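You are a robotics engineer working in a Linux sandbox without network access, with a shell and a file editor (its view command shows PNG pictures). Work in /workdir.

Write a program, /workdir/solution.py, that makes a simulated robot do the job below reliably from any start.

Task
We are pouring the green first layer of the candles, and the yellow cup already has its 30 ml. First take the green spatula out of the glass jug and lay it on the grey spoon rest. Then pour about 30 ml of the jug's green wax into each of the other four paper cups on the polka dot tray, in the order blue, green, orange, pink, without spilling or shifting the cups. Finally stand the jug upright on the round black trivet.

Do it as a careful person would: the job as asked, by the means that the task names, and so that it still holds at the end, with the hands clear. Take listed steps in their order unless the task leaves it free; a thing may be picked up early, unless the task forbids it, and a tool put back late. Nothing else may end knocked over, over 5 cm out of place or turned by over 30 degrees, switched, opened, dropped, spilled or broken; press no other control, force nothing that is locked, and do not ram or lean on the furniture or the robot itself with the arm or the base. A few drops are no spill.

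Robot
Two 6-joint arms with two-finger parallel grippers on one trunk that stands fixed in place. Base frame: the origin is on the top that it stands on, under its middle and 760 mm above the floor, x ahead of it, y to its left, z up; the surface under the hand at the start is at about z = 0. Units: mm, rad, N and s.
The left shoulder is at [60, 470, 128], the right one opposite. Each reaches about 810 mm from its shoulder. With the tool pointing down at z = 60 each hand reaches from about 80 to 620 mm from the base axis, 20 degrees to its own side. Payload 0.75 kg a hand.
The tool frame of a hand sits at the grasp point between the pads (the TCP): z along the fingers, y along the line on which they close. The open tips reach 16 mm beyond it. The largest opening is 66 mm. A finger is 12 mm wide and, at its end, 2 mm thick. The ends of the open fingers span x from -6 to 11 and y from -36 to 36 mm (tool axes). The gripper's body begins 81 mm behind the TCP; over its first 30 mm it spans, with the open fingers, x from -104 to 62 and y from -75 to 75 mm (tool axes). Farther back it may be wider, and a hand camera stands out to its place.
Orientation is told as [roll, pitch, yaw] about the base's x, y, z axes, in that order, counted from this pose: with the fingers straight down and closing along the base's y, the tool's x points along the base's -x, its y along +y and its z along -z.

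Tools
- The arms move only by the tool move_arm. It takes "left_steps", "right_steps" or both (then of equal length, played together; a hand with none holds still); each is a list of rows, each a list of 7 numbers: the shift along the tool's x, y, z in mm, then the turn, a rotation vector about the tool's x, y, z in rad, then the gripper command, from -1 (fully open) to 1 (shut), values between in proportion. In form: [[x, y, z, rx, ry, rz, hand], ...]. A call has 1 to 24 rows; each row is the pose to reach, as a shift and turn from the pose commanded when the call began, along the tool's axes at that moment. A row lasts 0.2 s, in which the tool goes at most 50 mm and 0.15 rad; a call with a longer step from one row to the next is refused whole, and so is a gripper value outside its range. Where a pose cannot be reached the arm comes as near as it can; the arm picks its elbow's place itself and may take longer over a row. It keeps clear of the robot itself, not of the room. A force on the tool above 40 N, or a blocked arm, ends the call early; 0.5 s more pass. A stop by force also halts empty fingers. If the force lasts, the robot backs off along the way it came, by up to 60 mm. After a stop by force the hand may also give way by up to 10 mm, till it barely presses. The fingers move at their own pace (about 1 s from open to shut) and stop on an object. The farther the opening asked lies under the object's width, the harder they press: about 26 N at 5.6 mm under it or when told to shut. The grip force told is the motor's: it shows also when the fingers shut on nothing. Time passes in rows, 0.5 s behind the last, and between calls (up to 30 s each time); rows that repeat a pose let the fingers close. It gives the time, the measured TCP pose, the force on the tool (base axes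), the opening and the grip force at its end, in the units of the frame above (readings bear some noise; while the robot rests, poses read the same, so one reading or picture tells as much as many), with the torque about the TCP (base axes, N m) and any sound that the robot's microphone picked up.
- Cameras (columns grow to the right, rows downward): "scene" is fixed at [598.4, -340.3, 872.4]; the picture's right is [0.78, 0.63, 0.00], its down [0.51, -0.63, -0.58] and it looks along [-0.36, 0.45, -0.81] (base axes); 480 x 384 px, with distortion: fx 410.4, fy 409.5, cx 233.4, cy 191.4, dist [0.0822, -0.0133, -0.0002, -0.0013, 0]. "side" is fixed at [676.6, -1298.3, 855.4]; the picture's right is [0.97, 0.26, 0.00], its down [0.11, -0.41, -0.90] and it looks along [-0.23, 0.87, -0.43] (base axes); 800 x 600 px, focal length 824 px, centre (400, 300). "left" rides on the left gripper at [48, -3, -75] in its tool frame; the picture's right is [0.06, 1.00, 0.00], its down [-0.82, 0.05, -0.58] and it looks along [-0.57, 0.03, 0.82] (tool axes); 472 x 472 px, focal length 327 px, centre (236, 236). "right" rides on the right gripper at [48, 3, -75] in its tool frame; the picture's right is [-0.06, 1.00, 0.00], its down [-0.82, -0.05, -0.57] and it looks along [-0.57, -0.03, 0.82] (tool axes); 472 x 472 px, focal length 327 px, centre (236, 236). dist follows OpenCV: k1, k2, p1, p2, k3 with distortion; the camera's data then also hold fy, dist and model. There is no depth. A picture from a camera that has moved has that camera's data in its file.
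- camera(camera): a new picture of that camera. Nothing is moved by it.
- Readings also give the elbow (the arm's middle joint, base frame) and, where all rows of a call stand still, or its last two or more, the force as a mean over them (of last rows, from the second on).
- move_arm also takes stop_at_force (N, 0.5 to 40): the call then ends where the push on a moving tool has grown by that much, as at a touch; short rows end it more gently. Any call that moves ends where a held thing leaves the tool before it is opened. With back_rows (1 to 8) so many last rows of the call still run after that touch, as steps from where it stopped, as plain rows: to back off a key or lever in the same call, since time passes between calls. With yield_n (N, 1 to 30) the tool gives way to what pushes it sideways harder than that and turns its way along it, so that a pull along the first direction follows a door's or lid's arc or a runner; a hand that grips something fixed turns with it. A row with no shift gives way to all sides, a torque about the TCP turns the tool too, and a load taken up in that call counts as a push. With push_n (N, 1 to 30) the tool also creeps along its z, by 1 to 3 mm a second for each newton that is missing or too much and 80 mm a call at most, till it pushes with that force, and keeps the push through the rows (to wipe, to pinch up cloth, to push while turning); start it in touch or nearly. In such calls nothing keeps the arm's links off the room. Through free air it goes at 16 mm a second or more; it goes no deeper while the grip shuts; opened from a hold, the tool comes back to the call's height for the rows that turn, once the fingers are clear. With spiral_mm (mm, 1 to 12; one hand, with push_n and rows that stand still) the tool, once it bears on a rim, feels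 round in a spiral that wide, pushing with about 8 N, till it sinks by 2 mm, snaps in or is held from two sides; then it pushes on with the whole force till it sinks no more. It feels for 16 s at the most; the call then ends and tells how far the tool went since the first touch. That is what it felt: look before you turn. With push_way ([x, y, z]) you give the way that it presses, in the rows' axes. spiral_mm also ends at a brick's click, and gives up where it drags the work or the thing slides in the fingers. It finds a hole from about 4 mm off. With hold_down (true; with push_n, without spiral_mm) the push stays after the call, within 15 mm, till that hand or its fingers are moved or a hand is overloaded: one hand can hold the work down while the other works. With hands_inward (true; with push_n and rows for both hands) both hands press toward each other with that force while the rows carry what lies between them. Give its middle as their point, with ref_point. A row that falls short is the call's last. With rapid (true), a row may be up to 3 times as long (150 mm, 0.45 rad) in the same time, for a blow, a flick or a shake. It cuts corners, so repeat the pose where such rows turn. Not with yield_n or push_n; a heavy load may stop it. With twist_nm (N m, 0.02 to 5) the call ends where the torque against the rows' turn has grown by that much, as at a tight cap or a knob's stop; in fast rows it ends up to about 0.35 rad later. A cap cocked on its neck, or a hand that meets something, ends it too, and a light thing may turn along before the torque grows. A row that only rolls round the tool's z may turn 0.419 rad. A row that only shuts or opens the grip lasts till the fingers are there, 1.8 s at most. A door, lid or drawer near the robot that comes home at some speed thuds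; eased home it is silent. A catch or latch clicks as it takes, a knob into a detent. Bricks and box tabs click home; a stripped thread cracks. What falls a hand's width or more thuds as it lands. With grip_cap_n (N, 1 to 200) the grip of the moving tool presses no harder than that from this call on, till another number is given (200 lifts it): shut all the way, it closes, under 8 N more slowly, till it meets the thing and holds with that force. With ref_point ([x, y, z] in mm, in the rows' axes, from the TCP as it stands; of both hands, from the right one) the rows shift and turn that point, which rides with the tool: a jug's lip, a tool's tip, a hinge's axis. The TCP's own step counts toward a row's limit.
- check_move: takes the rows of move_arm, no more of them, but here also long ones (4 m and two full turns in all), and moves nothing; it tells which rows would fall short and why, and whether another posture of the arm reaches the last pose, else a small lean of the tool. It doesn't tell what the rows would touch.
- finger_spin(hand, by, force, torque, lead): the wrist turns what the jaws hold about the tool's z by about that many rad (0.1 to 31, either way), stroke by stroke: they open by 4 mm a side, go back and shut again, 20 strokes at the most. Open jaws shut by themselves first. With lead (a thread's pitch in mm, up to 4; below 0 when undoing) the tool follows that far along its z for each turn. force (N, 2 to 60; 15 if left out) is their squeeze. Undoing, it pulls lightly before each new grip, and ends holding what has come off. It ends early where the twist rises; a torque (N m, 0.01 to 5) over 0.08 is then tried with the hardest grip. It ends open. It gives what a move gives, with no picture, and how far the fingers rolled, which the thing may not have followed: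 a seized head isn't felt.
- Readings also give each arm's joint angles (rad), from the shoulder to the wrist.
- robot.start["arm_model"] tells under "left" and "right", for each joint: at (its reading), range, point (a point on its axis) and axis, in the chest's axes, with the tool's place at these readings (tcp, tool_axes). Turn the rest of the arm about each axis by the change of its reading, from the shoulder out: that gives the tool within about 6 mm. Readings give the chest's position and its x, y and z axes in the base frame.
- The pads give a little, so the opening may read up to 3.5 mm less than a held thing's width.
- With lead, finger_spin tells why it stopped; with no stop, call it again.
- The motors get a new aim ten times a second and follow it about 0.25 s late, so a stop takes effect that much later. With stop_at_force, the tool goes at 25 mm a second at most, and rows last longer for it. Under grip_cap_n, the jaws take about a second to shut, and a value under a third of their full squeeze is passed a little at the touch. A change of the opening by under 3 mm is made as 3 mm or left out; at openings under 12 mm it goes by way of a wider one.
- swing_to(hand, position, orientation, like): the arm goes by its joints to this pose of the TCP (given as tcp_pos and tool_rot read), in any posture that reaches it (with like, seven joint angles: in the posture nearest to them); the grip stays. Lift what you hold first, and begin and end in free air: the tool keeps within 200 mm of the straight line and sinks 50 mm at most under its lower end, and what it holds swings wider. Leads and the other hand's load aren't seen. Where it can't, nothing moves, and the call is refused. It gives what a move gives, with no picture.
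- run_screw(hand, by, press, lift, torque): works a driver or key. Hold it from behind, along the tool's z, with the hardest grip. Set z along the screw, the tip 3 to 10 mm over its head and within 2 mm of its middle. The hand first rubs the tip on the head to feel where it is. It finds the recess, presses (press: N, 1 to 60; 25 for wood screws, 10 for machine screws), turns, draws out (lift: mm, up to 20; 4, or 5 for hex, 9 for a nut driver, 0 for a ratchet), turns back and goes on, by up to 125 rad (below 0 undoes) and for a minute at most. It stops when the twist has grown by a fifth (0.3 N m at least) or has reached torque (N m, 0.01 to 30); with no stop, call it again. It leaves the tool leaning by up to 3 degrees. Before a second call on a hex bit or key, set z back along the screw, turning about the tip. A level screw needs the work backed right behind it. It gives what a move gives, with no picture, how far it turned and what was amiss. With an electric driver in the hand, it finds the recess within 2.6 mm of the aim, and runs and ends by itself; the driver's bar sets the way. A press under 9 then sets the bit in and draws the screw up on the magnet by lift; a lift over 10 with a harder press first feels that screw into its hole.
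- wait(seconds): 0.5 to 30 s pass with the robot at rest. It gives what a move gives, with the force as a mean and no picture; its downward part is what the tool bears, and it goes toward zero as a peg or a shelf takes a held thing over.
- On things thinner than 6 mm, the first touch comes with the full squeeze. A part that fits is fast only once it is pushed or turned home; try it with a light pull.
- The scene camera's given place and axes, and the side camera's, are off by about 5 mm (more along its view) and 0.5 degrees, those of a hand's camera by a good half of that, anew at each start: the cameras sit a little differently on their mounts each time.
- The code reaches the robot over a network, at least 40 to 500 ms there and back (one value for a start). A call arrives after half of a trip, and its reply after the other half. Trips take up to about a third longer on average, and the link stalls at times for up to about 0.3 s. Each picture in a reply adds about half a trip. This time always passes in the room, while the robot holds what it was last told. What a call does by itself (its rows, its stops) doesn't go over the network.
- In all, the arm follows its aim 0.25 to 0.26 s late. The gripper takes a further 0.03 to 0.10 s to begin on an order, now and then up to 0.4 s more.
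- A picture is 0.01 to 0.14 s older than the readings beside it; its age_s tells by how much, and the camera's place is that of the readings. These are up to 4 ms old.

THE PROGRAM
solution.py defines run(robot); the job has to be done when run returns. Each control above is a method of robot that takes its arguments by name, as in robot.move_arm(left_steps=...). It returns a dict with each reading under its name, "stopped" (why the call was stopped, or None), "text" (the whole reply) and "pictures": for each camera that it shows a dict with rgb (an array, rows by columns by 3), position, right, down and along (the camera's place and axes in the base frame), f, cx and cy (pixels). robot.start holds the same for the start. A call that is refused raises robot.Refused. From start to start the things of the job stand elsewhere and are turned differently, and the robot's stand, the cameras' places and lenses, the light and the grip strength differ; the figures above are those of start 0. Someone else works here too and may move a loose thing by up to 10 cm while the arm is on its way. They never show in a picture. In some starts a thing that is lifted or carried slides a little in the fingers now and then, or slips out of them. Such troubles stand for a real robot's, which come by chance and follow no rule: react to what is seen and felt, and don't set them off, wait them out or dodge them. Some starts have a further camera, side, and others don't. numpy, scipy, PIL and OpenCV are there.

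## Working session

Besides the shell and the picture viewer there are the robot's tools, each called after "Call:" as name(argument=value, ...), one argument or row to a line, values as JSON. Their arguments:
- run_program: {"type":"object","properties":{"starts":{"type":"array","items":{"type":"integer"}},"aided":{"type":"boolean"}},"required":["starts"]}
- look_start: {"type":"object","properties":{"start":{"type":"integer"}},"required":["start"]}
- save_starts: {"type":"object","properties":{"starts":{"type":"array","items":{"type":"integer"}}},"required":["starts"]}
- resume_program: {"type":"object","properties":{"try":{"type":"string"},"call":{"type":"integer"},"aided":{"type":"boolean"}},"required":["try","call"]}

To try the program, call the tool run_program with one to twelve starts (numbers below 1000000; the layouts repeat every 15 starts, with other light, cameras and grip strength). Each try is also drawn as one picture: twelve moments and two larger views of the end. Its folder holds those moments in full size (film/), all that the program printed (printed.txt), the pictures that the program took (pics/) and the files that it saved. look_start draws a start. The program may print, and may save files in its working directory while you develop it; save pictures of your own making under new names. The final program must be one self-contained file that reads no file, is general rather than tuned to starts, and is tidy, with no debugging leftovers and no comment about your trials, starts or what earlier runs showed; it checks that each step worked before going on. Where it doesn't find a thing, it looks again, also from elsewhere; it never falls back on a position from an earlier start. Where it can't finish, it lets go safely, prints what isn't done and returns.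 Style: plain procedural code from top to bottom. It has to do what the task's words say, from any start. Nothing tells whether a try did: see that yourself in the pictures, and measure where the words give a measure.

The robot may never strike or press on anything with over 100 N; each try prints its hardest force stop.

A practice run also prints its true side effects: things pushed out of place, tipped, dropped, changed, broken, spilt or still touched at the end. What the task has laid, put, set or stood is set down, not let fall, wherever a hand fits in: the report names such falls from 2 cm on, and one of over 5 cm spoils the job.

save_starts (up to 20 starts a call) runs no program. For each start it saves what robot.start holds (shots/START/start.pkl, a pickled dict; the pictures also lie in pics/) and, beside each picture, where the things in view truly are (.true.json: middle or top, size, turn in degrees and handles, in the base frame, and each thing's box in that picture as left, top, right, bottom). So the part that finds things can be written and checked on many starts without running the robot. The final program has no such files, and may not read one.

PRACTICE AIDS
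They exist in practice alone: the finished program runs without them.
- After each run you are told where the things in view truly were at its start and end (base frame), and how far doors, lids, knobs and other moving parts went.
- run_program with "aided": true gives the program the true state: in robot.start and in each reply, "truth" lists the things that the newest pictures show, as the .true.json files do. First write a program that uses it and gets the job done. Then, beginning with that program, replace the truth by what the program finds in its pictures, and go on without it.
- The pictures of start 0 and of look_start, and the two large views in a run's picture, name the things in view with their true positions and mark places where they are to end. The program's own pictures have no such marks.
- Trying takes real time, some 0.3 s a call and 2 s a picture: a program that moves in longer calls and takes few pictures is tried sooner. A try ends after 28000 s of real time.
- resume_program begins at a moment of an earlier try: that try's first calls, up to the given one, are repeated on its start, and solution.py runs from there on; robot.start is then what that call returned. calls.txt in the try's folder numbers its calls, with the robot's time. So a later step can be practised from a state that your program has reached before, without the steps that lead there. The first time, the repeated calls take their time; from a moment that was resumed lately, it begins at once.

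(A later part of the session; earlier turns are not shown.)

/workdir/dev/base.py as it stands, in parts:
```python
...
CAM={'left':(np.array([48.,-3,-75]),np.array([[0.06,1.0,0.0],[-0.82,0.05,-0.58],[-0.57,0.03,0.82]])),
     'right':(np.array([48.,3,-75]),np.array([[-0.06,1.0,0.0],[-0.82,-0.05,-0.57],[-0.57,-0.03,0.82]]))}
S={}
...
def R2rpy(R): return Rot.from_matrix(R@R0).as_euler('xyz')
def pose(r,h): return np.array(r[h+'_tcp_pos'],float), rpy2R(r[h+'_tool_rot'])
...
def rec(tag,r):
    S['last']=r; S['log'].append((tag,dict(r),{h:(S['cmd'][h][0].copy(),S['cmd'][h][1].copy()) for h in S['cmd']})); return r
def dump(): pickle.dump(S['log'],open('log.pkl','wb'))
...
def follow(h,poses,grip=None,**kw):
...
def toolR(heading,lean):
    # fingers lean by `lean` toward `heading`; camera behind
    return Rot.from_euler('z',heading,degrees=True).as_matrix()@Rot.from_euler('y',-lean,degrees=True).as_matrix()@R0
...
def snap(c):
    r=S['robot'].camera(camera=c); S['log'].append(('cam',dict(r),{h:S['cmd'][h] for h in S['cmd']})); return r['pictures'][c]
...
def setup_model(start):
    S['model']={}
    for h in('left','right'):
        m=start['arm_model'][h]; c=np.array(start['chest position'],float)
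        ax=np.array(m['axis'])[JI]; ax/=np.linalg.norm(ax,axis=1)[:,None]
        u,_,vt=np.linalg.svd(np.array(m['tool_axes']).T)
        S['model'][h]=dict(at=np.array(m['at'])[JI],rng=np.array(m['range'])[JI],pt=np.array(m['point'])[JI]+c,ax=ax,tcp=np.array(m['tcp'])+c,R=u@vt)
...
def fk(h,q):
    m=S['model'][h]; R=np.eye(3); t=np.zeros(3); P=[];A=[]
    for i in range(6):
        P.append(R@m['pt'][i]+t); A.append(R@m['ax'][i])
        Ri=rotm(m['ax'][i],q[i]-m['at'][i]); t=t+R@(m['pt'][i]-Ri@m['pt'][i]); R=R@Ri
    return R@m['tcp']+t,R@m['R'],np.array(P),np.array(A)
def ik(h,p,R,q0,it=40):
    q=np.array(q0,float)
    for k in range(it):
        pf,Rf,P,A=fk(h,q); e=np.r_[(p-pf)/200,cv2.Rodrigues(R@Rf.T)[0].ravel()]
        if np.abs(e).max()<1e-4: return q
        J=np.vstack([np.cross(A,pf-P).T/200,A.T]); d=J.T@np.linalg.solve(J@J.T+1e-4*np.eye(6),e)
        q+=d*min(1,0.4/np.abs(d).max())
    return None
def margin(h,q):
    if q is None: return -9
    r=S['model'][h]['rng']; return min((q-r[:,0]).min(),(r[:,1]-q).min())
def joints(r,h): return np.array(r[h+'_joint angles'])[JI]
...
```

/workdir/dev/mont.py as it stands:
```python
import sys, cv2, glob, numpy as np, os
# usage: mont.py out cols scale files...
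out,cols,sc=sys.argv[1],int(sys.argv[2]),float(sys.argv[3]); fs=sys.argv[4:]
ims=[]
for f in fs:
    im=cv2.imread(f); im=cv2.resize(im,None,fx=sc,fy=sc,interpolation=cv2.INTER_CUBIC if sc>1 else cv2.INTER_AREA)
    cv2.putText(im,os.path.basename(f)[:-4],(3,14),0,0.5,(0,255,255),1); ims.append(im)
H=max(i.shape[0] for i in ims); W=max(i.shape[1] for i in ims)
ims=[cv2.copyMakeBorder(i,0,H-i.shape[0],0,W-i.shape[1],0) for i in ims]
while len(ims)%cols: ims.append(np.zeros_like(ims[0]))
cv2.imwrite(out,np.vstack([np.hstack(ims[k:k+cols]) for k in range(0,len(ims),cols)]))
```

```bash
cd /workdir; cat > dev/mot.py <<'E'
def Rz(d): return Rot.from_euler('z',d,degrees=True).as_matrix()
def Ry(d): return Rot.from_euler('y',d,degrees=True).as_matrix()
def Rx(d): return Rot.from_euler('x',d,degrees=True).as_matrix()
np.set_printoptions(linewidth=200,suppress=True,precision=1)
def start2(robot,s,resume=None):
    S['robot']=robot; st=pickle.load(open(f'/workdir/shots/{s}/start.pkl','rb')); setup_model(st); S['log']=[]
    B=pickle.load(open('/workdir/dev/cal.pkl','rb')); S['dq']={h:B[s,h][:6] for h in('left','right')}; S['mount']={h:B[s,h][6:12] for h in('left','right')}
    S['last']=robot.start; S['cmd']={h:pose(robot.start,h) for h in('left','right')}; S['grip']={'left':-1,'right':-1}
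    S['trim']={h:np.zeros(6) for h in S['cmd']}; S['aim']={h:joints(robot.start,h)+S['dq'][h] for h in S['cmd']}
    if resume:
        S.update(pickle.load(open(resume,'rb')))
def save_state(name): pickle.dump({k:v for k,v in S.items() if k not in('robot','log','model')},open(name,'wb')); print('state',name,'t',S['last']['t'])
def qtrue(h): return ik(h,*pose(S['last'],h),joints(S['last'],h))+S['dq'][h]
def tpose(h): return fk(h,qtrue(h))[:2]
def aim(h): return fk(h,S['aim'][h])[:2]
def runq(h,qs,grip=None,trim=None,**kw):
    t0=S['trim'][h]; t1=t0 if trim is None else trim; n=len(qs)
    poses=[fk(h,q-S['dq'][h]+t0+(t1-t0)*(k+1)/n)[:2] for k,q in enumerate(qs)]
    S['trim'][h]=t1; S['aim'][h]=qs[-1]
    r=follow(h,poses,grip,**kw)
    odd=[l for l in r['text'].split('\n') if not l.startswith(('t:','left_','right_','chest','left joints allow','right joints allow'))]
    if odd: print('   !!',odd)
    if r['stopped'] or 'out of reach' in r['text']:
        S['cmd'][h]=pose(r,h); S['aim'][h]=qtrue(h); S['trim'][h]=np.zeros(6)
    return r
def qpath(h,poses):
    q=S['aim'][h]; qs=[]
    for p,R in poses:
        q=ik(h,p,R,q)
        if margin(h,q)<0.02 or q[0]>1.32: raise RuntimeError(f'unreachable {h} {p} {q}')
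        qs.append(q)
    return qs
def settle(h,n=3,tol=1.0):
    for k in range(n):
        p,R=tpose(h); pa,Ra=aim(h)
        if np.linalg.norm(p-pa)<tol and np.degrees(Rot.from_matrix(R@Ra.T).magnitude())<tol*0.4: break
        runq(h,[S['aim'][h]]*2,trim=S['trim'][h]+0.9*(S['aim'][h]-qtrue(h)))
def ease(n): 
    u=np.arange(1,n+1)/n; return u*u*(3-2*u)
def mv(h,p,R=None,grip=None,mm=30,rad=0.1,keep=False,fix=0,smooth=False,**kw):
    p0,Ra=aim(h); R=Ra if R is None else R; p=np.array(p,float); rv=Rot.from_matrix(R@Ra.T).as_rotvec()
    n=max(1,int(np.ceil(max(np.linalg.norm(p-p0)/mm,np.linalg.norm(rv)/rad)*(1.5 if smooth else 1))))
    us=ease(n) if smooth else np.arange(1,n+1)/n
    r=runq(h,qpath(h,[(p0+(p-p0)*u,Rot.from_rotvec(rv*u).as_matrix()@Ra) for u in us]),grip,None if keep else S.get('sag',{}).get(h,np.zeros(6)),**kw)
    if fix: settle(h,fix)
    return r
def grip(h,g,**kw): return runq(h,[S['aim'][h]],g,**kw)
def width(w): return 1-2*w/66
def rep(tag,h='left'):
    p,R=tpose(h); pa,Ra=aim(h); r=S['last']
    print(tag,'t',r['t'],'p',p,'err',p-pa,np.degrees(Rot.from_matrix(R@Ra.T).as_rotvec()),'F',r[h+'_contact_force'],'w',r[h+'_gripper_width'],'g',r[h+'_grip_force'])
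def truth(names,cam='scene'):
    r=S['robot'].camera(camera=cam); S['log'].append(('cam',dict(r),dict(S['cmd']))); out=[t for t in r['truth'] if any(n in t['name'] for n in names)]
    for t in out: print('      ',{k:v for k,v in t.items() if k not in('size','box')})
    return out
E
python3 - <<'E'
import pickle
B=pickle.load(open('/workdir/dev/ba0.pkl','rb')); pickle.dump({k:v for k,v in B.items() if isinstance(k,tuple)},open('/workdir/dev/cal.pkl','wb'))
E
cat > dev/e3.py <<'E'
def run(robot):
    start2(robot,7)
    mv('right',[280,-330,300])
    a=np.array([0.159,0.521,0.839]); C=np.array([447,195,94.]); G=C+68*a
    R=toolR(-107,-20)
    mv('left',G-70*R[:,2],R,grip=width(50),fix=2); snap('left')
    mv('left',G,R,keep=True,mm=15,fix=3); rep('at spatula'); snap('left')
    grip('left',1); rep('gripped'); truth(['spatula'])
    mv('left',G+[4,12,112],mm=15); rep('up'); truth(['spatula','jug'],'side'); snap('left')
    robot.wait(seconds=2)
    R2=toolR(-90,37); P2=np.array([260,272+68,32.])
    mv('left',[300,320,270],toolR(-100,10),mm=20)
    mv('left',P2+[0,0,70],R2,mm=20,fix=2); truth(['spatula'],'side'); snap('left')
    for z in(20,10,5,0,-5):
        mv('left',P2+[0,0,z],R2,mm=10,keep=True,fix=1 if z>4 else 0); rep('down %d'%z); truth(['spatula'],'side')
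    grip('left',width(40)); truth(['spatula','rest'])
    mv('left',P2-60*R2[:,2],mm=15)
    mv('left',[330,300,220],toolR(-60,20),grip=-1); snap('left'); truth(['spatula','rest','jug'])
    mv('left',[330,300,220])
    save_state('st.pkl'); dump()
E
cat dev/base.py dev/mot.py dev/e3.py > solution.py
```

```text
(no output)
```

Call:
run_program(
  starts=[7],
  aided=true,
)

```text
start 7: the program ran to its end; ended at 44 s after 40 calls; force stops 0; side effects: none; picture: runs/004_start7/film.png
truly, at the start (base frame, mm): silicone spatula middle [447.0, 195.0, 94.0], turned 73.0 degrees; spoon rest middle [260.0, 270.0, 15.0], turned -90.0 degrees; glass measuring jug middle [448.0, 171.0, 49.0], turned -132.0 degrees; wicked paper cup middle [333.0, -59.0, 44.0], turned 35.0 degrees; wicked paper cup middle [209.0, -100.0, 44.0], turned -94.0 degrees; wicked paper cup middle [284.0, 50.0, 44.0], turned 82.0 degrees; wicked paper cup middle [391.0, 28.0, 44.0], turned 20.0 degrees; trivet top [580.0, 40.0, 18.0], turned -90.0 degrees; candle wick middle [348.0, -32.0, 80.0]; candle wick middle [385.0, -8.0, 77.0]; candle wick middle [311.0, 62.0, 76.0]; candle wick middle [347.0, -146.0, 82.0]; candle wick middle [183.0, -85.0, 68.0]; wicked paper cup middle [317.0, -149.0, 44.0], turned -65.0 degrees; polka dot tray middle [303.0, -29.0, 20.0], turned -112.0 degrees; craft stick middle [262.0, 419.0, 1.0], turned -88.0 degrees
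truly, at the end (base frame, mm): silicone spatula middle [255.0, 271.0, 17.0], turned 95.0 degrees; spoon rest middle [257.0, 269.0, 14.0], turned -86.0 degrees; glass measuring jug middle [448.0, 171.0, 49.0], turned -132.0 degrees; wicked paper cup middle [333.0, -59.0, 44.0], turned 35.0 degrees; wicked paper cup middle [209.0, -100.0, 44.0], turned -94.0 degrees; wicked paper cup middle [284.0, 50.0, 44.0], turned 82.0 degrees; wicked paper cup middle [391.0, 28.0, 44.0], turned 20.0 degrees; trivet top [580.0, 40.0, 18.0], turned -90.0 degrees; craft stick middle [332.0, 415.0, 1.0], turned -66.0 degrees; craft stick middle [261.0, 418.0, 1.0], turned -88.0 degrees; craft stick middle [287.0, 447.0, 1.0], turned -81.0 degrees; craft stick middle [233.0, 424.0, 1.0], turned -92.0 degrees; craft stick middle [247.0, 441.0, 1.0], turned -90.0 degrees; craft stick middle [220.0, 435.0, 1.0], turned -92.0 degrees; candle wick middle [311.0, 62.0, 76.0]; steel wax pitcher middle [477.0, 456.0, 48.0], turned 10.0 degrees
1] [-0.   0.2  0.2] F [6.4, -4.6, -4.6] w 50.0 g 0.2
gripped t 16.2 p [457.1 231.1 150.7] err [-0.7  0.7 -0.4] [-0.1  0.2  0.2] F [4.7, -2.5, 0.2] w 15.8 g 33.3
       {'name': 'silicone spatula', 'centre': [446.0, 195.0, 94.0], 'yaw': 73.0, 'tilt': 57, 'foot_top_z': [4.0, 184.0]}
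up t 18.8 p [460.7 241.7 262.9] err [-1.1 -0.7 -0.2] [-0.4  0.1 -0.1] F [-20.8, 15.2, -14.1] w 15.8 g 33.1
       {'name': 'silicone spatula', 'centre': [450.0, 205.0, 207.0], 'yaw': 73.0, 'tilt': 56, 'foot_top_z': [117.0, 297.0]}
       {'name': 'glass measuring jug', 'centre': [448.0, 171.0, 49.0], 'yaw': -132.0, 'tilt': 0, 'foot_top_z': [0.0, 99.0]}
       {'name': 'silicone spatula', 'centre': [260.0, 271.0, 99.0], 'yaw': 90.0, 'tilt': 1, 'foot_top_z': [94.0, 104.0]}
down 20 t 32.1 p [259.1 340.   50.9] err [-0.9 -0.  -1.1] [-0.2  0.6  0.1] F [0.9, 0.9, 3.6] w 15.8 g 33.2
       {'name': 'silicone spatula', 'centre': [259.0, 271.0, 50.0], 'yaw': 90.0, 'tilt': 1, 'foot_top_z': [45.0, 55.0]}
down 10 t 33.2 p [260.6 340.2  42.6] err [0.6 0.2 0.6] [-0.   0.1  0.2] F [2.5, 1.8, 7.4] w 15.8 g 33.4
       {'name': 'silicone spatula', 'centre': [260.0, 271.0, 42.0], 'yaw': 90.0, 'tilt': 1, 'foot_top_z': [36.0, 47.0]}
down 5 t 34.3 p [260.6 340.   37.2] err [0.6 0.  0.2] [-0.1  0.1  0.1] F [2.0, 1.1, 7.4] w 15.8 g 32.8
       {'name': 'silicone spatula', 'centre': [260.0, 271.0, 36.0], 'yaw': 90.0, 'tilt': 1, 'foot_top_z': [31.0, 42.0]}
down 0 t 35.4 p [260.7 339.8  32.3] err [ 0.7 -0.2  0.3] [-0.1  0.1  0. ] F [3.3, 2.0, 7.5] w 15.8 g 32.1
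       {'name': 'silicone spatula', 'centre': [261.0, 271.0, 31.0], 'yaw': 90.0, 'tilt': 1, 'foot_top_z': [25.0, 36.0]}
down -5 t 36.5 p [261.7 339.2  29.5] err [ 1.7 -0.8  2.5] [-0.4 -0.3 -0. ] F [0.3, 3.9, 17.6] w 15.8 g 33.0
       {'name': 'silicone spatula', 'centre': [261.0, 270.0, 29.0], 'yaw': 90.0, 'tilt': 1, 'foot_top_z': [24.0, 34.0]}
       {'name': 'silicone spatula', 'centre': [262.0, 271.0, 18.0], 'yaw': 91.0, 'tilt': 6, 'foot_top_z': [10.0, 25.0]}
       {'name': 'spoon rest', 'centre': [263.0, 269.0, 15.0], 'yaw': -90.0, 'tilt': 12, 'foot_top_z': [-10.0, 40.0]}
       {'name': 'silicone spatula', 'centre': [255.0, 271.0, 17.0], 'yaw': 95.0, 'tilt': 9, 'foot_top_z': [7.0, 26.0]}
       {'name': 'spoon rest', 'centre': [257.0, 269.0, 14.0], 'yaw': -86.0, 'tilt': 0, 'foot_top_z': [0.0, 28.0]}
       {'name': 'glass measuring jug', 'centre': [448.0, 171.0, 49.0], 'yaw': -132.0, 'tilt': 0, 'foot_top_z': [0.0, 99.0]}
state st.pkl t 44.1
```

```bash
cd /workdir; ls runs/004_start7/pics/*.png | xargs -n1 basename | tr '\n' ' '; cd runs/004_start7/pics; L=($(ls *left.png)); python3 /workdir/dev/mont.py /workdir/view/a.png 3 1 ${L[@]:1:5} $(ls *scene.png | tail -2 | head -1)
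```

```text
000_left.png 000_right.png 000_scene.png 000_side.png 006_left.png 012_left.png 014_scene.png 016_side.png 017_left.png 025_side.png 026_left.png 029_side.png 032_side.png 034_side.png 036_side.png 038_side.png 041_scene.png 044_left.png 045_scene.png 
```

View /workdir/view/a.png

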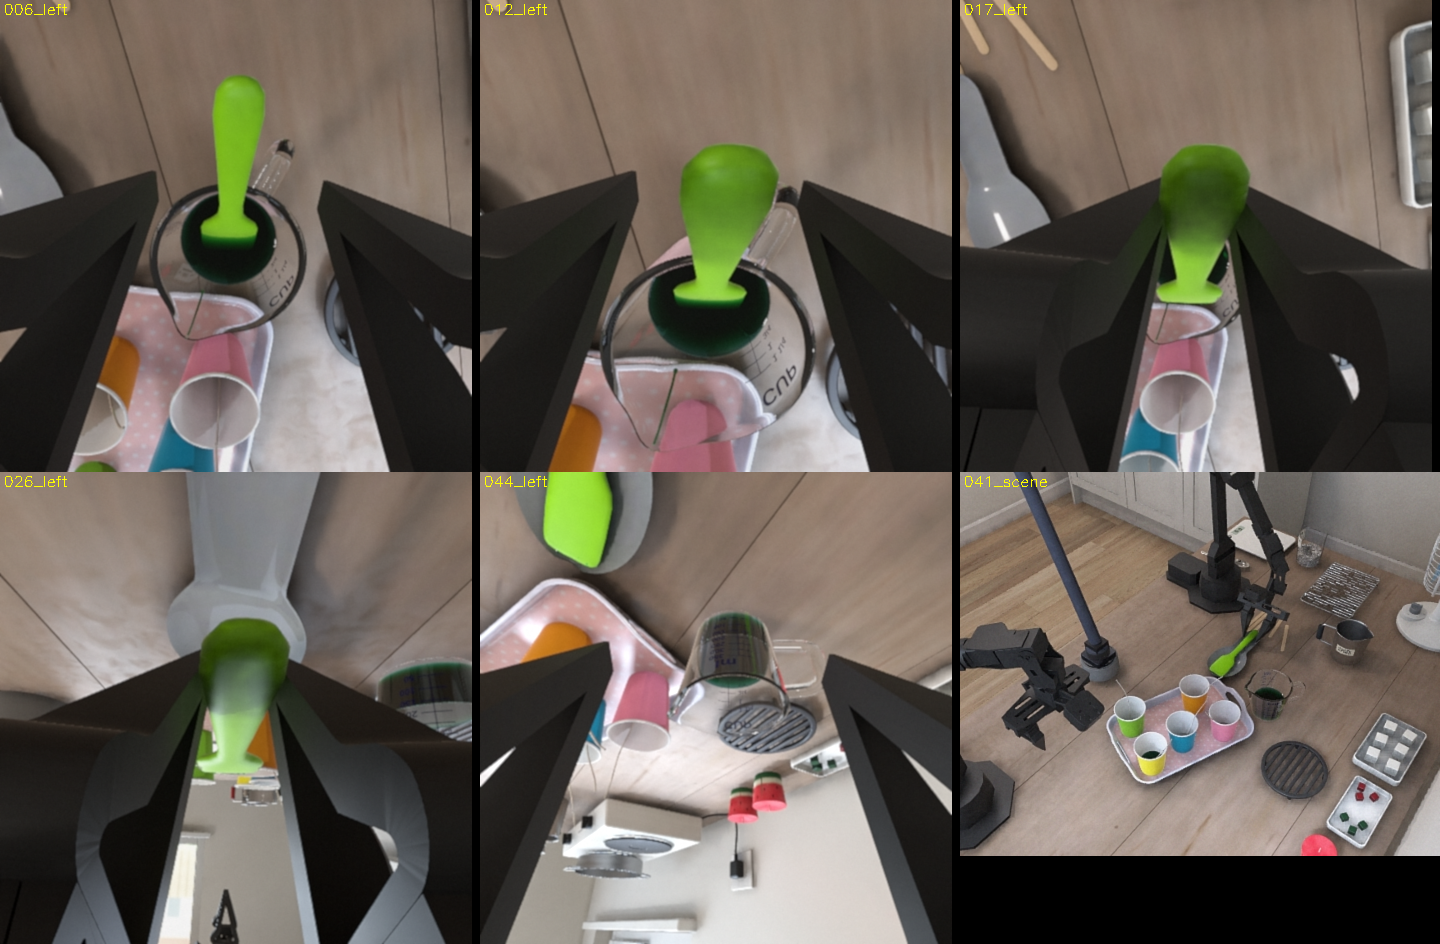

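```bash
cd /workdir; cat > dev/e4.py <<'E'
def run(robot):
    start2(robot,7,'/workdir/runs/004_start7/st.pkl')
    for name,g,Rg,w in[('A',[-85,0,52],toolR(0,0),36),('B',[-72,0,62],toolR(0,55),36),('C',[-85,0,58],toolR(90,62)@Rz(0),22)]:
        j=truth(['jug'],'side')[0]; Rj=Rz(j['yaw']); O=np.array([*j['centre'][:2],0])+Rj@[19,0,0]
        G=O+Rj@g; R=Rj@Rg
        mv('left',G-50*R[:,2]+[0,0,90],R,grip=width(w))
        mv('left',G-50*R[:,2],R,fix=2)
        mv('left',G,R,keep=True,mm=10,fix=3); rep(name+' at'); snap('left')
        grip('left',1); rep(name+' gripped'); truth(['jug'],'side')
        mv('left',G+[0,0,25],mm=5,keep=True); rep(name+' up'); truth(['jug'],'side')
        settle('left',3); rep(name+' settled'); truth(['jug'],'side'); snap('left')
        robot.wait(seconds=20); truth(['jug'],'side')
        mv('left',G+[0,0,2],mm=4,keep=True); rep(name+' down')
        mv('left',G,mm=4); settle('left',2); truth(['jug'],'side')
        grip('left',width(w)); mv('left',G-50*R[:,2],mm=10); mv('left',G-50*R[:,2]+[0,0,90])
    truth(['jug'],'side')
    dump()
E
cat dev/base.py dev/mot.py dev/e4.py > solution.py
```

```text
(no output)
```

Call:
resume_program(
  try="004_start7",
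  call=40,
  aided=true,
)

```text
start 7: the program ran to its end; ended at 190 s after 82 calls; force stops 0; side effects: none; picture: runs/005_start7/film.png
truly, at the start (base frame, mm): silicone spatula middle [447.0, 195.0, 94.0], turned 73.0 degrees; spoon rest middle [260.0, 270.0, 15.0], turned -90.0 degrees; glass measuring jug middle [448.0, 171.0, 49.0], turned -132.0 degrees; wicked paper cup middle [333.0, -59.0, 44.0], turned 35.0 degrees; wicked paper cup middle [209.0, -100.0, 44.0], turned -94.0 degrees; wicked paper cup middle [284.0, 50.0, 44.0], turned 82.0 degrees; wicked paper cup middle [391.0, 28.0, 44.0], turned 20.0 degrees; trivet top [580.0, 40.0, 18.0], turned -90.0 degrees; candle wick middle [348.0, -32.0, 80.0]; candle wick middle [385.0, -8.0, 77.0]; candle wick middle [311.0, 62.0, 76.0]; candle wick middle [347.0, -146.0, 82.0]; candle wick middle [183.0, -85.0, 68.0]; wicked paper cup middle [317.0, -149.0, 44.0], turned -65.0 degrees; polka dot tray middle [303.0, -29.0, 20.0], turned -112.0 degrees; craft stick middle [262.0, 419.0, 1.0], turned -88.0 degrees
truly, at the end (base frame, mm): silicone spatula middle [255.0, 271.0, 17.0], turned 95.0 degrees; spoon rest middle [257.0, 269.0, 14.0], turned -86.0 degrees; glass measuring jug middle [448.0, 177.0, 49.0], turned -112.0 degrees; wicked paper cup middle [333.0, -59.0, 44.0], turned 35.0 degrees; wicked paper cup middle [209.0, -100.0, 44.0], turned -94.0 degrees; wicked paper cup middle [284.0, 50.0, 44.0], turned 82.0 degrees; wicked paper cup middle [391.0, 28.0, 44.0], turned 20.0 degrees; trivet top [580.0, 40.0, 18.0], turned -90.0 degrees; steel wax pitcher middle [477.0, 456.0, 48.0], turned 10.0 degrees; candle wick middle [311.0, 62.0, 76.0];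 craft stick middle [332.0, 415.0, 1.0], turned -66.0 degrees; candle wick middle [385.0, -8.0, 77.0]; trivet middle [580.0, 40.0, 9.0], turned -90.0 degrees; wax cube middle [700.0, 232.0, 17.0], turned -80.0 degrees; wax cube middle [703.0, 279.0, 17.0], turned -82.0 degrees; wax cube middle [702.0, 183.0, 17.0], turned -82.0 degrees
', 'centre': [448.0, 171.0, 49.0], 'yaw': -133.0, 'tilt': 0, 'foot_top_z': [0.0, 99.0]}
B up t 105.3 p [481.4 210.7  76.6] err [ -2.7   0.9 -10.4] [0.5 0.8 0. ] F [-3.2, -0.3, -11.4] w 7.2 g 32.7
       {'name': 'glass measuring jug', 'centre': [448.0, 173.0, 55.0], 'yaw': -133.0, 'tilt': 7, 'foot_top_z': [-3.0, 113.0]}
B settled t 108.7 p [484.6 209.1  89.9] err [ 0.5 -0.6  2.9] [-0.1 -0.3 -0.2] F [12.7, -3.9, -8.1] w 7.2 g 33.1
       {'name': 'glass measuring jug', 'centre': [452.0, 174.0, 60.0], 'yaw': -133.0, 'tilt': 14, 'foot_top_z': [-6.0, 126.0]}
       {'name': 'glass measuring jug', 'centre': [453.0, 174.0, 62.0], 'yaw': -133.0, 'tilt': 18, 'foot_top_z': [-7.0, 132.0]}
B down t 132.0 p [488.8 209.6  90.8] err [ 4.7 -0.1 26.8] [-1.3 -2.7 -0.1] F [11.1, -1.0, 4.2] w 7.2 g 33.5
       {'name': 'glass measuring jug', 'centre': [451.0, 174.0, 49.0], 'yaw': -134.0, 'tilt': 1, 'foot_top_z': [-1.0, 100.0]}
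       {'name': 'glass measuring jug', 'centre': [450.0, 173.0, 49.0], 'yaw': -134.0, 'tilt': 0, 'foot_top_z': [0.0, 99.0]}
C at t 151.5 p [495.6 219.7  57.5] err [-0.2 -0.8 -0.5] [ 0.3  0.1 -0. ] F [-11.9, 3.9, 3.1] w 22.2 g 0.1
C gripped t 152.8 p [496.1 218.6  58.4] err [ 0.3 -1.8  0.4] [-1.   0.8  0.6] F [-10.3, 2.8, 7.4] w 10.1 g 32.9
       {'name': 'glass measuring jug', 'centre': [450.0, 173.0, 50.0], 'yaw': -134.0, 'tilt': 1, 'foot_top_z': [0.0, 100.0]}
C up t 154.9 p [493.1 220.1  61.9] err [ -2.7  -0.4 -21.1] [0.6 2.3 0. ] F [-1.4, 1.0, -10.3] w 9.5 g 32.4
       {'name': 'glass measuring jug', 'centre': [448.0, 174.0, 51.0], 'yaw': -133.0, 'tilt': 3, 'foot_top_z': [-2.0, 105.0]}
C settled t 158.4 p [496.7 221.1  83.4] err [0.8 0.7 0.4] [ 0.1 -0.1  0.1] F [8.4, -3.8, -14.0] w 9.3 g 33.4
       {'name': 'glass measuring jug', 'centre': [452.0, 175.0, 69.0], 'yaw': -133.0, 'tilt': 6, 'foot_top_z': [11.0, 126.0]}
       {'name': 'glass measuring jug', 'centre': [453.0, 175.0, 74.0], 'yaw': -133.0, 'tilt': 6, 'foot_top_z': [16.0, 132.0]}
C down t 181.6 p [500.4 218.7  83.4] err [ 4.5 -1.7 23.4] [-1.1 -2.3 -0.2] F [3.1, -2.7, 2.9] w 9.3 g 32.9
       {'name': 'glass measuring jug', 'centre': [454.0, 174.0, 51.0], 'yaw': -132.0, 'tilt': 2, 'foot_top_z': [-1.0, 103.0]}
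   !! ["left hand out of reach, approached as far as the arm can: row 1 (row 1: the arm can't take that pose from this posture; short by 0.0 mm and 0.07 rad)"]
       {'name': 'glass measuring jug', 'centre': [448.0, 177.0, 49.0], 'yaw': -112.0, 'tilt': 0, 'foot_top_z': [0.0, 99.0]}
```

```bash
cd /workdir; cat $(ls -d runs/* | tail -1)/printed.txt | sed "s/'name': 'glass measuring jug', //" | head -22
```

```text
       {'centre': [448.0, 171.0, 49.0], 'yaw': -132.0, 'tilt': 0, 'foot_top_z': [0.0, 99.0]}
A at t 51.7 p [491.8 219.9  52.9] err [-0.3 -0.1  0.9] [-0.  -0.1 -0.1] F [5.3, -1.5, 5.7] w 35.7 g 0.1
A gripped t 53.2 p [491.9 219.7  51.2] err [-0.2 -0.3 -0.8] [-0.  -0.1 -0.1] F [6.2, -1.8, 6.9] w 12.2 g 33.2
       {'centre': [448.0, 171.0, 49.0], 'yaw': -132.0, 'tilt': 0, 'foot_top_z': [0.0, 99.0]}
A up t 55.3 p [487.2 222.1  58. ] err [ -5.   2. -19.] [0.9 1.8 0.3] F [-10.5, 4.8, -7.9] w 12.2 g 33.0
       {'centre': [445.0, 171.0, 52.0], 'yaw': -130.0, 'tilt': 3, 'foot_top_z': [-2.0, 106.0]}
A settled t 58.7 p [494.3 218.5  80.1] err [ 2.2 -1.5  3.1] [-0.3 -0.8 -0.3] F [17.8, -11.6, -3.1] w 12.2 g 32.9
       {'centre': [451.0, 170.0, 61.0], 'yaw': -132.0, 'tilt': 16, 'foot_top_z': [-7.0, 129.0]}
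       {'centre': [451.0, 170.0, 63.0], 'yaw': -132.0, 'tilt': 18, 'foot_top_z': [-8.0, 133.0]}
A down t 81.9 p [499.8 220.9  77. ] err [ 7.7  0.8 23. ] [-1.4 -2.8  0.2] F [10.7, -3.7, 4.4] w 12.2 g 32.9
       {'centre': [448.0, 171.0, 49.0], 'yaw': -133.0, 'tilt': 0, 'foot_top_z': [0.0, 99.0]}
       {'centre': [448.0, 171.0, 49.0], 'yaw': -133.0, 'tilt': 0, 'foot_top_z': [0.0, 99.0]}
B at t 101.7 p [483.4 209.4  63.1] err [-0.7 -0.3  1.1] [-0.1 -0.   0.1] F [0.9, 0.1, -4.5] w 36.1 g 0.0
B gripped t 103.2 p [483.5 209.5  63.3] err [-0.6 -0.2  1.3] [-0.1 -0.1  0. ] F [2.5, -0.4, 0.3] w 7.2 g 33.2
       {'centre': [448.0, 171.0, 49.0], 'yaw': -133.0, 'tilt': 0, 'foot_top_z': [0.0, 99.0]}
B up t 105.3 p [481.4 210.7  76.6] err [ -2.7   0.9 -10.4] [0.5 0.8 0. ] F [-3.2, -0.3, -11.4] w 7.2 g 32.7
       {'centre': [448.0, 173.0, 55.0], 'yaw': -133.0, 'tilt': 7, 'foot_top_z': [-3.0, 113.0]}
B settled t 108.7 p [484.6 209.1  89.9] err [ 0.5 -0.6  2.9] [-0.1 -0.3 -0.2] F [12.7, -3.9, -8.1] w 7.2 g 33.1
       {'centre': [452.0, 174.0, 60.0], 'yaw': -133.0, 'tilt': 14, 'foot_top_z': [-6.0, 126.0]}
       {'centre': [453.0, 174.0, 62.0], 'yaw': -133.0, 'tilt': 18, 'foot_top_z': [-7.0, 132.0]}
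B down t 132.0 p [488.8 209.6  90.8] err [ 4.7 -0.1 26.8] [-1.3 -2.7 -0.1] F [11.1, -1.0, 4.2] w 7.2 g 33.5
       {'centre': [451.0, 174.0, 49.0], 'yaw': -134.0, 'tilt': 1, 'foot_top_z': [-1.0, 100.0]}
```

```bash
cd /workdir; cd runs/005_start7/pics; L=($(ls *left.png)); Sd=($(ls *side.png)); echo ${L[@]} ${Sd[@]}; python3 - <<E
import cv2,numpy as np
L="${L[@]}".split(); S="${Sd[@]}".split()
a=[cv2.imread(f) for f in L[-2:]]
s=cv2.imread(S[-3]); print(s.shape)
cv2.imwrite('/workdir/view/a.png',np.hstack(a+[cv2.resize(s,(629,472))]))
E
```

```text
055_left.png 065_left.png 090_left.png 100_left.png 121_left.png 131_left.png 049_side.png 057_side.png 060_side.png 064_side.png 068_side.png 074_side.png 079_side.png 092_side.png 094_side.png 099_side.png 103_side.png 108_side.png 113_side.png 124_side.png 126_side.png 130_side.png 134_side.png 139_side.png 144_side.png
(600, 800, 3)
```

View /workdir/view/a.png

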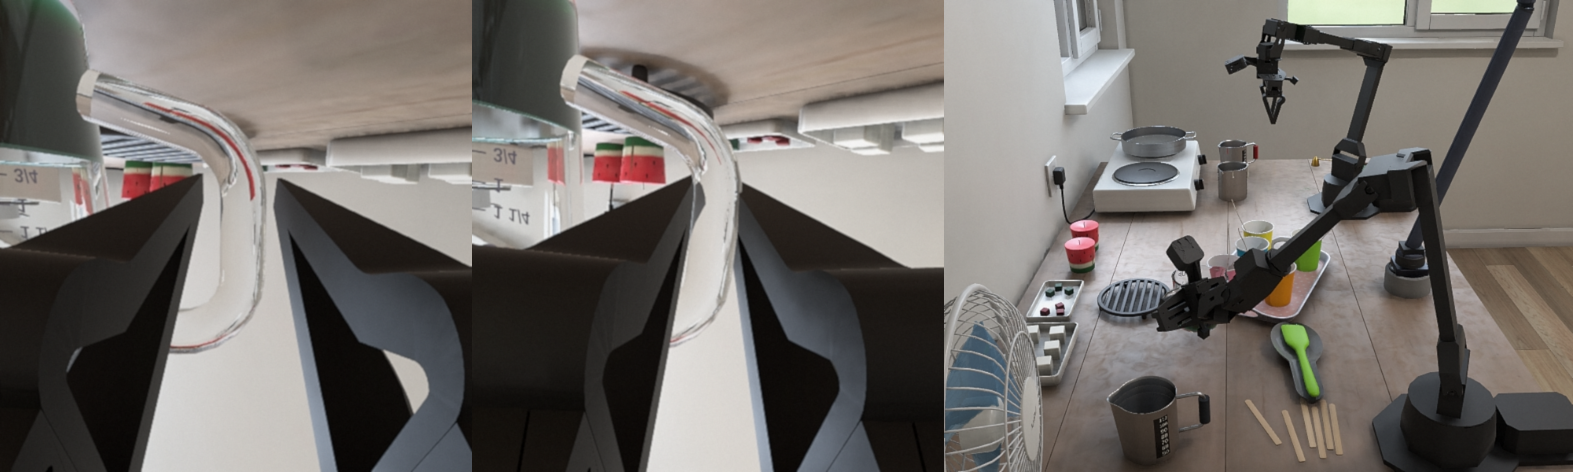

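```bash
cd /workdir; cat >> dev/mot.py <<'E'
def ik_branch(h,p,R,sign):
    best=None
    q1=np.arctan2(p[1]-(470 if h=='left' else -470),p[0]-60)*(-1 if h=='left' else 1)
    for q4 in(0,1.2,-1.2):
      for q6 in(0,1.5,-1.5):
        q=ik(h,p,R,[q1,0.2,1.4,q4,sign*0.7,q6])
        if q is None: continue
        if q[4]*sign<0: q[3]+=np.pi; q[4]*=-1; q[5]+=np.pi
        q=(q+np.pi)%(2*np.pi)-np.pi
        if margin(h,q)>0.02: return q
def swing(h,p,R,sign):
    q=ik_branch(h,p,R,sign); qr=q-S['dq'][h]; pr,Rr=fk(h,qr)[:2]
    r=S['robot'].swing_to(hand=h,position=[float(v) for v in pr],orientation=[float(v) for v in R2rpy(Rr)],like=[float(v) for v in np.insert(qr,2,0)])
    S['cmd'][h]=(pr,Rr); S['aim'][h]=q; S['trim'][h]=np.zeros(6); rec('move',r); print('swing',np.round(q,2).tolist(),r[h+'_joint angles'],r['stopped'])
def watch_pose(cup,direction,out=130,z=300,lean=19):
    R=toolR(direction+180,lean); cam=np.array([cup[0]+out*np.cos(np.radians(direction)),cup[1]+out*np.sin(np.radians(direction)),z])
    return cam-R@CAM['right'][0],R
E
cat > dev/e5.py <<'E'
def run(robot):
    start2(robot,7,'/workdir/runs/004_start7/st.pkl')
    Rj=Rz(-132); O=np.array([448,171,0])+Rj@[19,0,0]
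    Rg=toolR(90,66); R=Rj@Rg; G=O+Rj@[-85,0,60]
    mv('left',[400,300,200],toolR(-42,20),grip=width(22))
    swing('left',G-55*R[:,2]+[0,0,60],R,-1)
    mv('left',G-45*R[:,2],R,fix=3)
    for d in(8,16):
        P=G+d*R[:,2]
        mv('left',P,R,keep=True,mm=10,fix=3); rep('%d at'%d); snap('left'); truth(['jug'],'side')
        grip('left',1); rep('gripped'); truth(['jug'],'side')
        mv('left',P+[0,0,35],mm=5,keep=True); settle('left',3); rep(' up'); truth(['jug'],'side'); snap('left')
        if d==16: break
        for cap in(26,20,16):
            grip('left',1,grip_cap_n=cap); r=robot.wait(seconds=3); print(cap,r['left_grip_force'],r['left_gripper_width']); truth(['jug'],'side')
        grip('left',1,grip_cap_n=200)
        mv('left',P,mm=4); settle('left',2); truth(['jug'],'side')
        grip('left',width(22)); settle('left',3)
    save_state('st.pkl'); dump()
E
cat dev/base.py dev/mot.py dev/e5.py > solution.py
cat > dev/pr.sh <<'E'
#!/bin/bash
d=${1:-$(ls -d /workdir/runs/* | tail -1)}; cat $d/printed.txt | sed "s/'name': 'glass measuring jug', //"
E
chmod +x dev/pr.sh
```

```text
(no output)
```

Call:
resume_program(
  try="004_start7",
  call=40,
  aided=true,
)

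```text
start 7: the program ran to its end; ended at 101 s after 50 calls; force stops 0; side effects: jug is still touched; picture: runs/006_start7/film.png
truly, at the start (base frame, mm): silicone spatula middle [447.0, 195.0, 94.0], turned 73.0 degrees; spoon rest middle [260.0, 270.0, 15.0], turned -90.0 degrees; glass measuring jug middle [448.0, 171.0, 49.0], turned -132.0 degrees; wicked paper cup middle [333.0, -59.0, 44.0], turned 35.0 degrees; wicked paper cup middle [209.0, -100.0, 44.0], turned -94.0 degrees; wicked paper cup middle [284.0, 50.0, 44.0], turned 82.0 degrees; wicked paper cup middle [391.0, 28.0, 44.0], turned 20.0 degrees; trivet top [580.0, 40.0, 18.0], turned -90.0 degrees; candle wick middle [348.0, -32.0, 80.0]; candle wick middle [385.0, -8.0, 77.0]; candle wick middle [311.0, 62.0, 76.0]; candle wick middle [347.0, -146.0, 82.0]; candle wick middle [183.0, -85.0, 68.0]; wicked paper cup middle [317.0, -149.0, 44.0], turned -65.0 degrees; polka dot tray middle [303.0, -29.0, 20.0], turned -112.0 degrees; craft stick middle [262.0, 419.0, 1.0], turned -88.0 degrees
truly, at the end (base frame, mm): silicone spatula middle [255.0, 271.0, 17.0], turned 95.0 degrees; spoon rest middle [257.0, 269.0, 14.0], turned -86.0 degrees; glass measuring jug middle [458.0, 166.0, 81.0], turned -124.0 degrees; wicked paper cup middle [333.0, -59.0, 44.0], turned 35.0 degrees; wicked paper cup middle [209.0, -100.0, 44.0], turned -94.0 degrees; wicked paper cup middle [284.0, 50.0, 44.0], turned 82.0 degrees; wicked paper cup middle [391.0, 28.0, 44.0], turned 20.0 degrees; trivet top [580.0, 40.0, 18.0], turned -90.0 degrees; trivet middle [580.0, 40.0, 9.0], turned -90.0 degrees; wax cube middle [700.0, 232.0, 17.0], turned -80.0 degrees; wax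 cube middle [702.0, 183.0, 17.0], turned -82.0 degrees; wax cube middle [703.0, 279.0, 17.0], turned -82.0 degrees; wax cube dish middle [725.0, 230.0, 11.0], turned -90.0 degrees; candle wick middle [311.0, 62.0, 76.0]; candle wick middle [385.0, -8.0, 77.0]; steel wax pitcher middle [477.0, 456.0, 48.0], turned 10.0 degrees
swing [0.35, -0.01, 2.33, -0.88, -0.46, 0.67] [0.346, -0.014, 0.0, 2.334, -0.855, -0.456, 0.656] None
8 at t 55.6 p [496.8 215.1  56.4] err [-0.8 -0.1 -0.3] [ 0.3  0.1 -0. ] F [-12.8, 6.0, 3.6] w 21.9 g 0.2
       {'name': 'glass measuring jug', 'centre': [450.0, 170.0, 49.0], 'yaw': -134.0, 'tilt': 0, 'foot_top_z': [0.0, 99.0]}
gripped t 57.6 p [497.8 214.3  57.3] err [ 0.2 -0.8  0.6] [-1.2  0.9  1. ] F [-8.1, 3.5, 6.8] w 9.3 g 33.1
       {'name': 'glass measuring jug', 'centre': [450.0, 170.0, 50.0], 'yaw': -134.0, 'tilt': 0, 'foot_top_z': [0.0, 99.0]}
 up t 63.3 p [498.5 215.8  91.7] err [ 0.9  0.6 -0. ] [ 0.  -0.   0.3] F [3.1, -0.6, -13.9] w 8.7 g 33.1
       {'name': 'glass measuring jug', 'centre': [453.0, 171.0, 78.0], 'yaw': -132.0, 'tilt': 6, 'foot_top_z': [19.0, 136.0]}
26 33.1 8.7
       {'name': 'glass measuring jug', 'centre': [453.0, 171.0, 80.0], 'yaw': -132.0, 'tilt': 7, 'foot_top_z': [21.0, 139.0]}
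20 19.8 8.9
       {'name': 'glass measuring jug', 'centre': [453.0, 170.0, 82.0], 'yaw': -133.0, 'tilt': 7, 'foot_top_z': [22.0, 142.0]}
16 17.2 9.1
       {'name': 'glass measuring jug', 'centre': [453.0, 171.0, 83.0], 'yaw': -133.0, 'tilt': 7, 'foot_top_z': [23.0, 143.0]}
       {'name': 'glass measuring jug', 'centre': [454.0, 171.0, 51.0], 'yaw': -131.0, 'tilt': 1, 'foot_top_z': [-1.0, 102.0]}
16 at t 92.7 p [502.9 209.6  54.5] err [-0.1 -0.7  1. ] [-0.2 -0.1 -0.1] F [-9.2, 5.7, 6.8] w 22.2 g 0.0
       {'name': 'glass measuring jug', 'centre': [452.0, 167.0, 49.0], 'yaw': -130.0, 'tilt': 0, 'foot_top_z': [0.0, 99.0]}
gripped t 94.4 p [502.3 208.1  53.8] err [-0.7 -2.1  0.3] [-0.1 -0.  -0.5] F [-12.2, 5.5, 5.6] w 8.7 g 32.7
       {'name': 'glass measuring jug', 'centre': [452.0, 167.0, 49.0], 'yaw': -130.0, 'tilt': 0, 'foot_top_z': [0.0, 99.0]}
 up t 100.1 p [503.1 210.8  89.3] err [0.1 0.5 0.8] [ 0.2 -0.1 -0.2] F [3.7, -1.8, -15.8] w 7.4 g 33.0
       {'name': 'glass measuring jug', 'centre': [458.0, 166.0, 81.0], 'yaw': -124.0, 'tilt': 5, 'foot_top_z': [25.0, 137.0]}
state st.pkl t 100.1
```

```bash
cd /workdir; dev/pr.sh | head -12; tail -1 $(ls -d runs/* | tail -1)/calls.txt
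```

```text
swing [0.35, -0.01, 2.33, -0.88, -0.46, 0.67] [0.346, -0.014, 0.0, 2.334, -0.855, -0.456, 0.656] None
8 at t 55.6 p [496.8 215.1  56.4] err [-0.8 -0.1 -0.3] [ 0.3  0.1 -0. ] F [-12.8, 6.0, 3.6] w 21.9 g 0.2
       {'centre': [450.0, 170.0, 49.0], 'yaw': -134.0, 'tilt': 0, 'foot_top_z': [0.0, 99.0]}
gripped t 57.6 p [497.8 214.3  57.3] err [ 0.2 -0.8  0.6] [-1.2  0.9  1. ] F [-8.1, 3.5, 6.8] w 9.3 g 33.1
       {'centre': [450.0, 170.0, 50.0], 'yaw': -134.0, 'tilt': 0, 'foot_top_z': [0.0, 99.0]}
 up t 63.3 p [498.5 215.8  91.7] err [ 0.9  0.6 -0. ] [ 0.  -0.   0.3] F [3.1, -0.6, -13.9] w 8.7 g 33.1
       {'centre': [453.0, 171.0, 78.0], 'yaw': -132.0, 'tilt': 6, 'foot_top_z': [19.0, 136.0]}
26 33.1 8.7
       {'centre': [453.0, 171.0, 80.0], 'yaw': -132.0, 'tilt': 7, 'foot_top_z': [21.0, 139.0]}
20 19.8 8.9
       {'centre': [453.0, 170.0, 82.0], 'yaw': -133.0, 'tilt': 7, 'foot_top_z': [22.0, 142.0]}
16 17.2 9.1
90 100.5 s camera
```

```bash
cd /workdir; cat >> dev/mot.py <<'E'
LIP=np.array([63,0,98.])
def jug_tool(lip,heading,tilt):
    Rj=Rz(heading)@Ry(tilt); return np.array(lip)+Rj@(S['hold'][0]-LIP),Rj@S['hold'][1]
def jug_now():
    p,R=tpose('left'); Rj=R@S['hold'][1].T; lip=p+Rj@(LIP-S['hold'][0])
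    return lip,np.degrees(np.arctan2(-Rj[0,1],Rj[1,1])),np.degrees(np.arctan2(-Rj[2,0],Rj[2,2])),np.degrees(np.arcsin(Rj[2,1]))
def jug_path(a,b,n):
    a=np.array(a,float);b=np.array(b,float)
    return [jug_tool(v[:3],v[3],v[4]) for v in (a+(b-a)*u for u in ease(n))]
E
cat > dev/e6.py <<'E'
def run(robot):
    start2(robot,7,'/workdir/runs/004_start7/st.pkl')
    Rj=Rz(-132); O=np.array([448,171,0])+Rj@[19,0,0]
    Rg=toolR(83,66); R=Rj@Rg; G=O+Rj@[-85,0,60]
    mv('left',[400,300,200],toolR(-42,20),grip=width(22))
    swing('left',G-55*R[:,2]+[0,0,60],R,-1)
    mv('left',G-45*R[:,2],R,fix=3)
    P=G+5*R[:,2]
    mv('left',P,R,keep=True,mm=10,fix=3); rep('at'); snap('left'); truth(['jug'],'side')
    grip('left',1); rep('gripped'); truth(['jug'],'side'); snap('left')
    S['hold']=(np.array([-85,0,60.])+Ry(-6)@(5*Rg[:,2]),Ry(-6)@Rg)
    mv('left',P+[0,0,35],mm=5,keep=True); settle('left',3); rep(' up'); truth(['jug'],'side'); snap('left')
    lip,hd,ti,ro=jug_now(); print(lip,hd,ti,ro)
    cup=np.array([333,-59.]); H=-175
    a=[*lip,hd,ti]; b=[lip[0],lip[1],280,hd,5]; c=[*(cup+[15,1]),230,H,40]; d=[*(cup+[15,1]),185,H,50]
    runq('left',qpath('left',jug_path(a,b,14))); runq('left',qpath('left',jug_path(b,c,20)))
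    mv('right',[300,-250,300],toolR(50,19)); mv('right',*watch_pose(cup,-125),fix=2); snap('right')
    runq('left',qpath('left',jug_path(c,d,10))); settle('left',3); snap('right'); print(jug_now()); truth(['jug'],'side')
    save_state('st.pkl')
    for ti in(54,57,59,61,62,63,64,65,66):
        e=d[:4]+[ti]; runq('left',qpath('left',jug_path(d,e,3))); d=e
        print(S['last']['t'],ti,*np.round(np.hstack(jug_now()),1)); snap('right')
        robot.wait(seconds=1.5); snap('right')
    truth(['jug'],'side'); snap('left')
    e=d[:4]+[50]; runq('left',qpath('left',jug_path(d,e,5))); snap('right'); truth(['jug','cup'],'scene')
    dump()
E
cat dev/base.py dev/mot.py dev/e6.py > solution.py
```

```text
(no output)
```

Call:
resume_program(
  try="004_start7",
  call=40,
  aided=true,
)

```text
start 7: the program ran to its end; ended at 119 s after 69 calls; force stops 0; side effects: jug tipped; jug is still touched; picture: runs/007_start7/film.png
truly, at the start (base frame, mm): silicone spatula middle [447.0, 195.0, 94.0], turned 73.0 degrees; spoon rest middle [260.0, 270.0, 15.0], turned -90.0 degrees; glass measuring jug middle [448.0, 171.0, 49.0], turned -132.0 degrees; wicked paper cup middle [333.0, -59.0, 44.0], turned 35.0 degrees; wicked paper cup middle [209.0, -100.0, 44.0], turned -94.0 degrees; wicked paper cup middle [284.0, 50.0, 44.0], turned 82.0 degrees; wicked paper cup middle [391.0, 28.0, 44.0], turned 20.0 degrees; trivet top [580.0, 40.0, 18.0], turned -90.0 degrees; candle wick middle [348.0, -32.0, 80.0]; candle wick middle [385.0, -8.0, 77.0]; candle wick middle [311.0, 62.0, 76.0]; candle wick middle [347.0, -146.0, 82.0]; candle wick middle [183.0, -85.0, 68.0]; wicked paper cup middle [317.0, -149.0, 44.0], turned -65.0 degrees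; polka dot tray middle [303.0, -29.0, 20.0], turned -112.0 degrees; craft stick middle [262.0, 419.0, 1.0], turned -88.0 degrees
truly, at the end (base frame, mm): silicone spatula middle [255.0, 271.0, 17.0], turned 95.0 degrees; spoon rest middle [257.0, 269.0, 14.0], turned -86.0 degrees; glass measuring jug middle [431.0, -47.0, 247.0], turned -170.0 degrees; wicked paper cup middle [333.0, -59.0, 44.0], turned 35.0 degrees; wicked paper cup middle [209.0, -100.0, 44.0], turned -94.0 degrees; wicked paper cup middle [284.0, 50.0, 44.0], turned 82.0 degrees; wicked paper cup middle [391.0, 28.0, 44.0], turned 20.0 degrees; trivet top [580.0, 40.0, 18.0], turned -90.0 degrees; candle wick middle [347.0, -146.0, 82.0]; candle wick middle [348.0, -32.0, 80.0]; candle wick middle [385.0, -8.0, 77.0]; wicked paper cup middle [317.0, -149.0, 44.0], turned -65.0 degrees; candle wick middle [183.0, -85.0, 68.0]; candle wick middle [311.0, 62.0, 76.0]; polka dot tray middle [303.0, -29.0, 20.0], turned -112.0 degrees; trivet middle [580.0, 40.0, 9.0], turned -90.0 degrees
swing [0.26, 0.03, 2.28, -1.18, -0.59, 0.84] [0.255, 0.026, 0.0, 2.283, -1.161, -0.586, 0.84] None
at t 55.7 p [496.5 216.1  56.5] err [ 1.4 -0.5 -1.4] [ 0.4 -0.1  0.2] F [-4.7, 1.1, 3.2] w 22.0 g 0.0
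       {'name': 'glass measuring jug', 'centre': [448.0, 171.0, 49.0], 'yaw': -132.0, 'tilt': 0, 'foot_top_z': [0.0, 99.0]}
gripped t 57.7 p [495.9 214.4  58.5] err [ 0.7 -2.2  0.6] [-1.1  0.7  0.5] F [-5.9, 0.0, 3.9] w 8.9 g 33.1
       {'name': 'glass measuring jug', 'centre': [449.0, 171.0, 50.0], 'yaw': -133.0, 'tilt': 1, 'foot_top_z': [-1.0, 101.0]}
 up t 62.7 p [495.7 217.2  92.9] err [ 0.6  0.6 -0.1] [0.2 0.2 0.2] F [-1.1, 0.3, -11.9] w 8.6 g 32.7
       {'name': 'glass measuring jug', 'centre': [451.0, 173.0, 80.0], 'yaw': -131.0, 'tilt': 5, 'foot_top_z': [24.0, 136.0]}
[392.  107.9 117.4] -131.8351266567223 5.964898678280933 -0.26595943434593866
(array([348.4, -59. , 185.1]), np.float64(-174.7906027058096), np.float64(49.971654524816174), np.float64(0.2570979180648984))
       {'name': 'glass measuring jug', 'centre': [438.0, -51.0, 221.0], 'yaw': -173.0, 'tilt': 49, 'foot_top_z': [132.0, 309.0]}
state st.pkl t 80.8
82.6 54 347.1 -59.9 186.9 -174.8 53.7 0.5
86.4 57 347.8 -59.4 187.2 -174.6 56.9 0.3
90.5 59 347.6 -58.5 187.6 -174.8 58.9 0.4
94.5 61 346.8 -59.1 189.3 -174.6 60.6 0.5
98.4 62 347.1 -58.6 188.0 -174.9 61.7 0.4
102.2 63 347.6 -58.4 190.3 -174.6 62.8 0.6
106.1 64 346.6 -58.6 189.8 -175.0 63.7 0.6
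109.9 65 346.9 -58.8 190.4 -174.8 64.5 0.7
113.8 66 346.4 -59.8 189.7 -174.6 65.5 0.7
       {'name': 'glass measuring jug', 'centre': [423.0, -52.0, 249.0], 'yaw': -171.0, 'tilt': 65, 'foot_top_z': [160.0, 337.0]}
       {'name': 'glass measuring jug', 'centre': [431.0, -47.0, 247.0], 'yaw': -170.0, 'tilt': 51, 'foot_top_z': [157.0, 337.0]}
       {'name': 'wicked paper cup', 'centre': [333.0, -59.0, 44.0], 'yaw': 35.0, 'tilt': 0, 'foot_top_z': [4.0, 85.0]}
       {'name': 'wicked paper cup', 'centre': [209.0, -100.0, 44.0], 'yaw': -94.0, 'tilt': 0, 'foot_top_z': [4.0, 85.0]}
       {'name': 'wicked paper cup', 'centre': [284.0, 50.0, 44.0], 'yaw': 82.0, 'tilt': 0, 'foot_top_z': [4.0, 85.0]}
       {'name': 'wicked paper cup', 'centre': [391.0, 28.0, 44.0], 'yaw': 20.0, 'tilt': 0, 'foot_top_z': [4.0, 85.0]}
       {'name': 'wicked paper cup', 'centre': [317.0, -149.0, 44.0], 'yaw': -65.0, 'tilt': 0, 'foot_top_z': [4.0, 85.0]}
```

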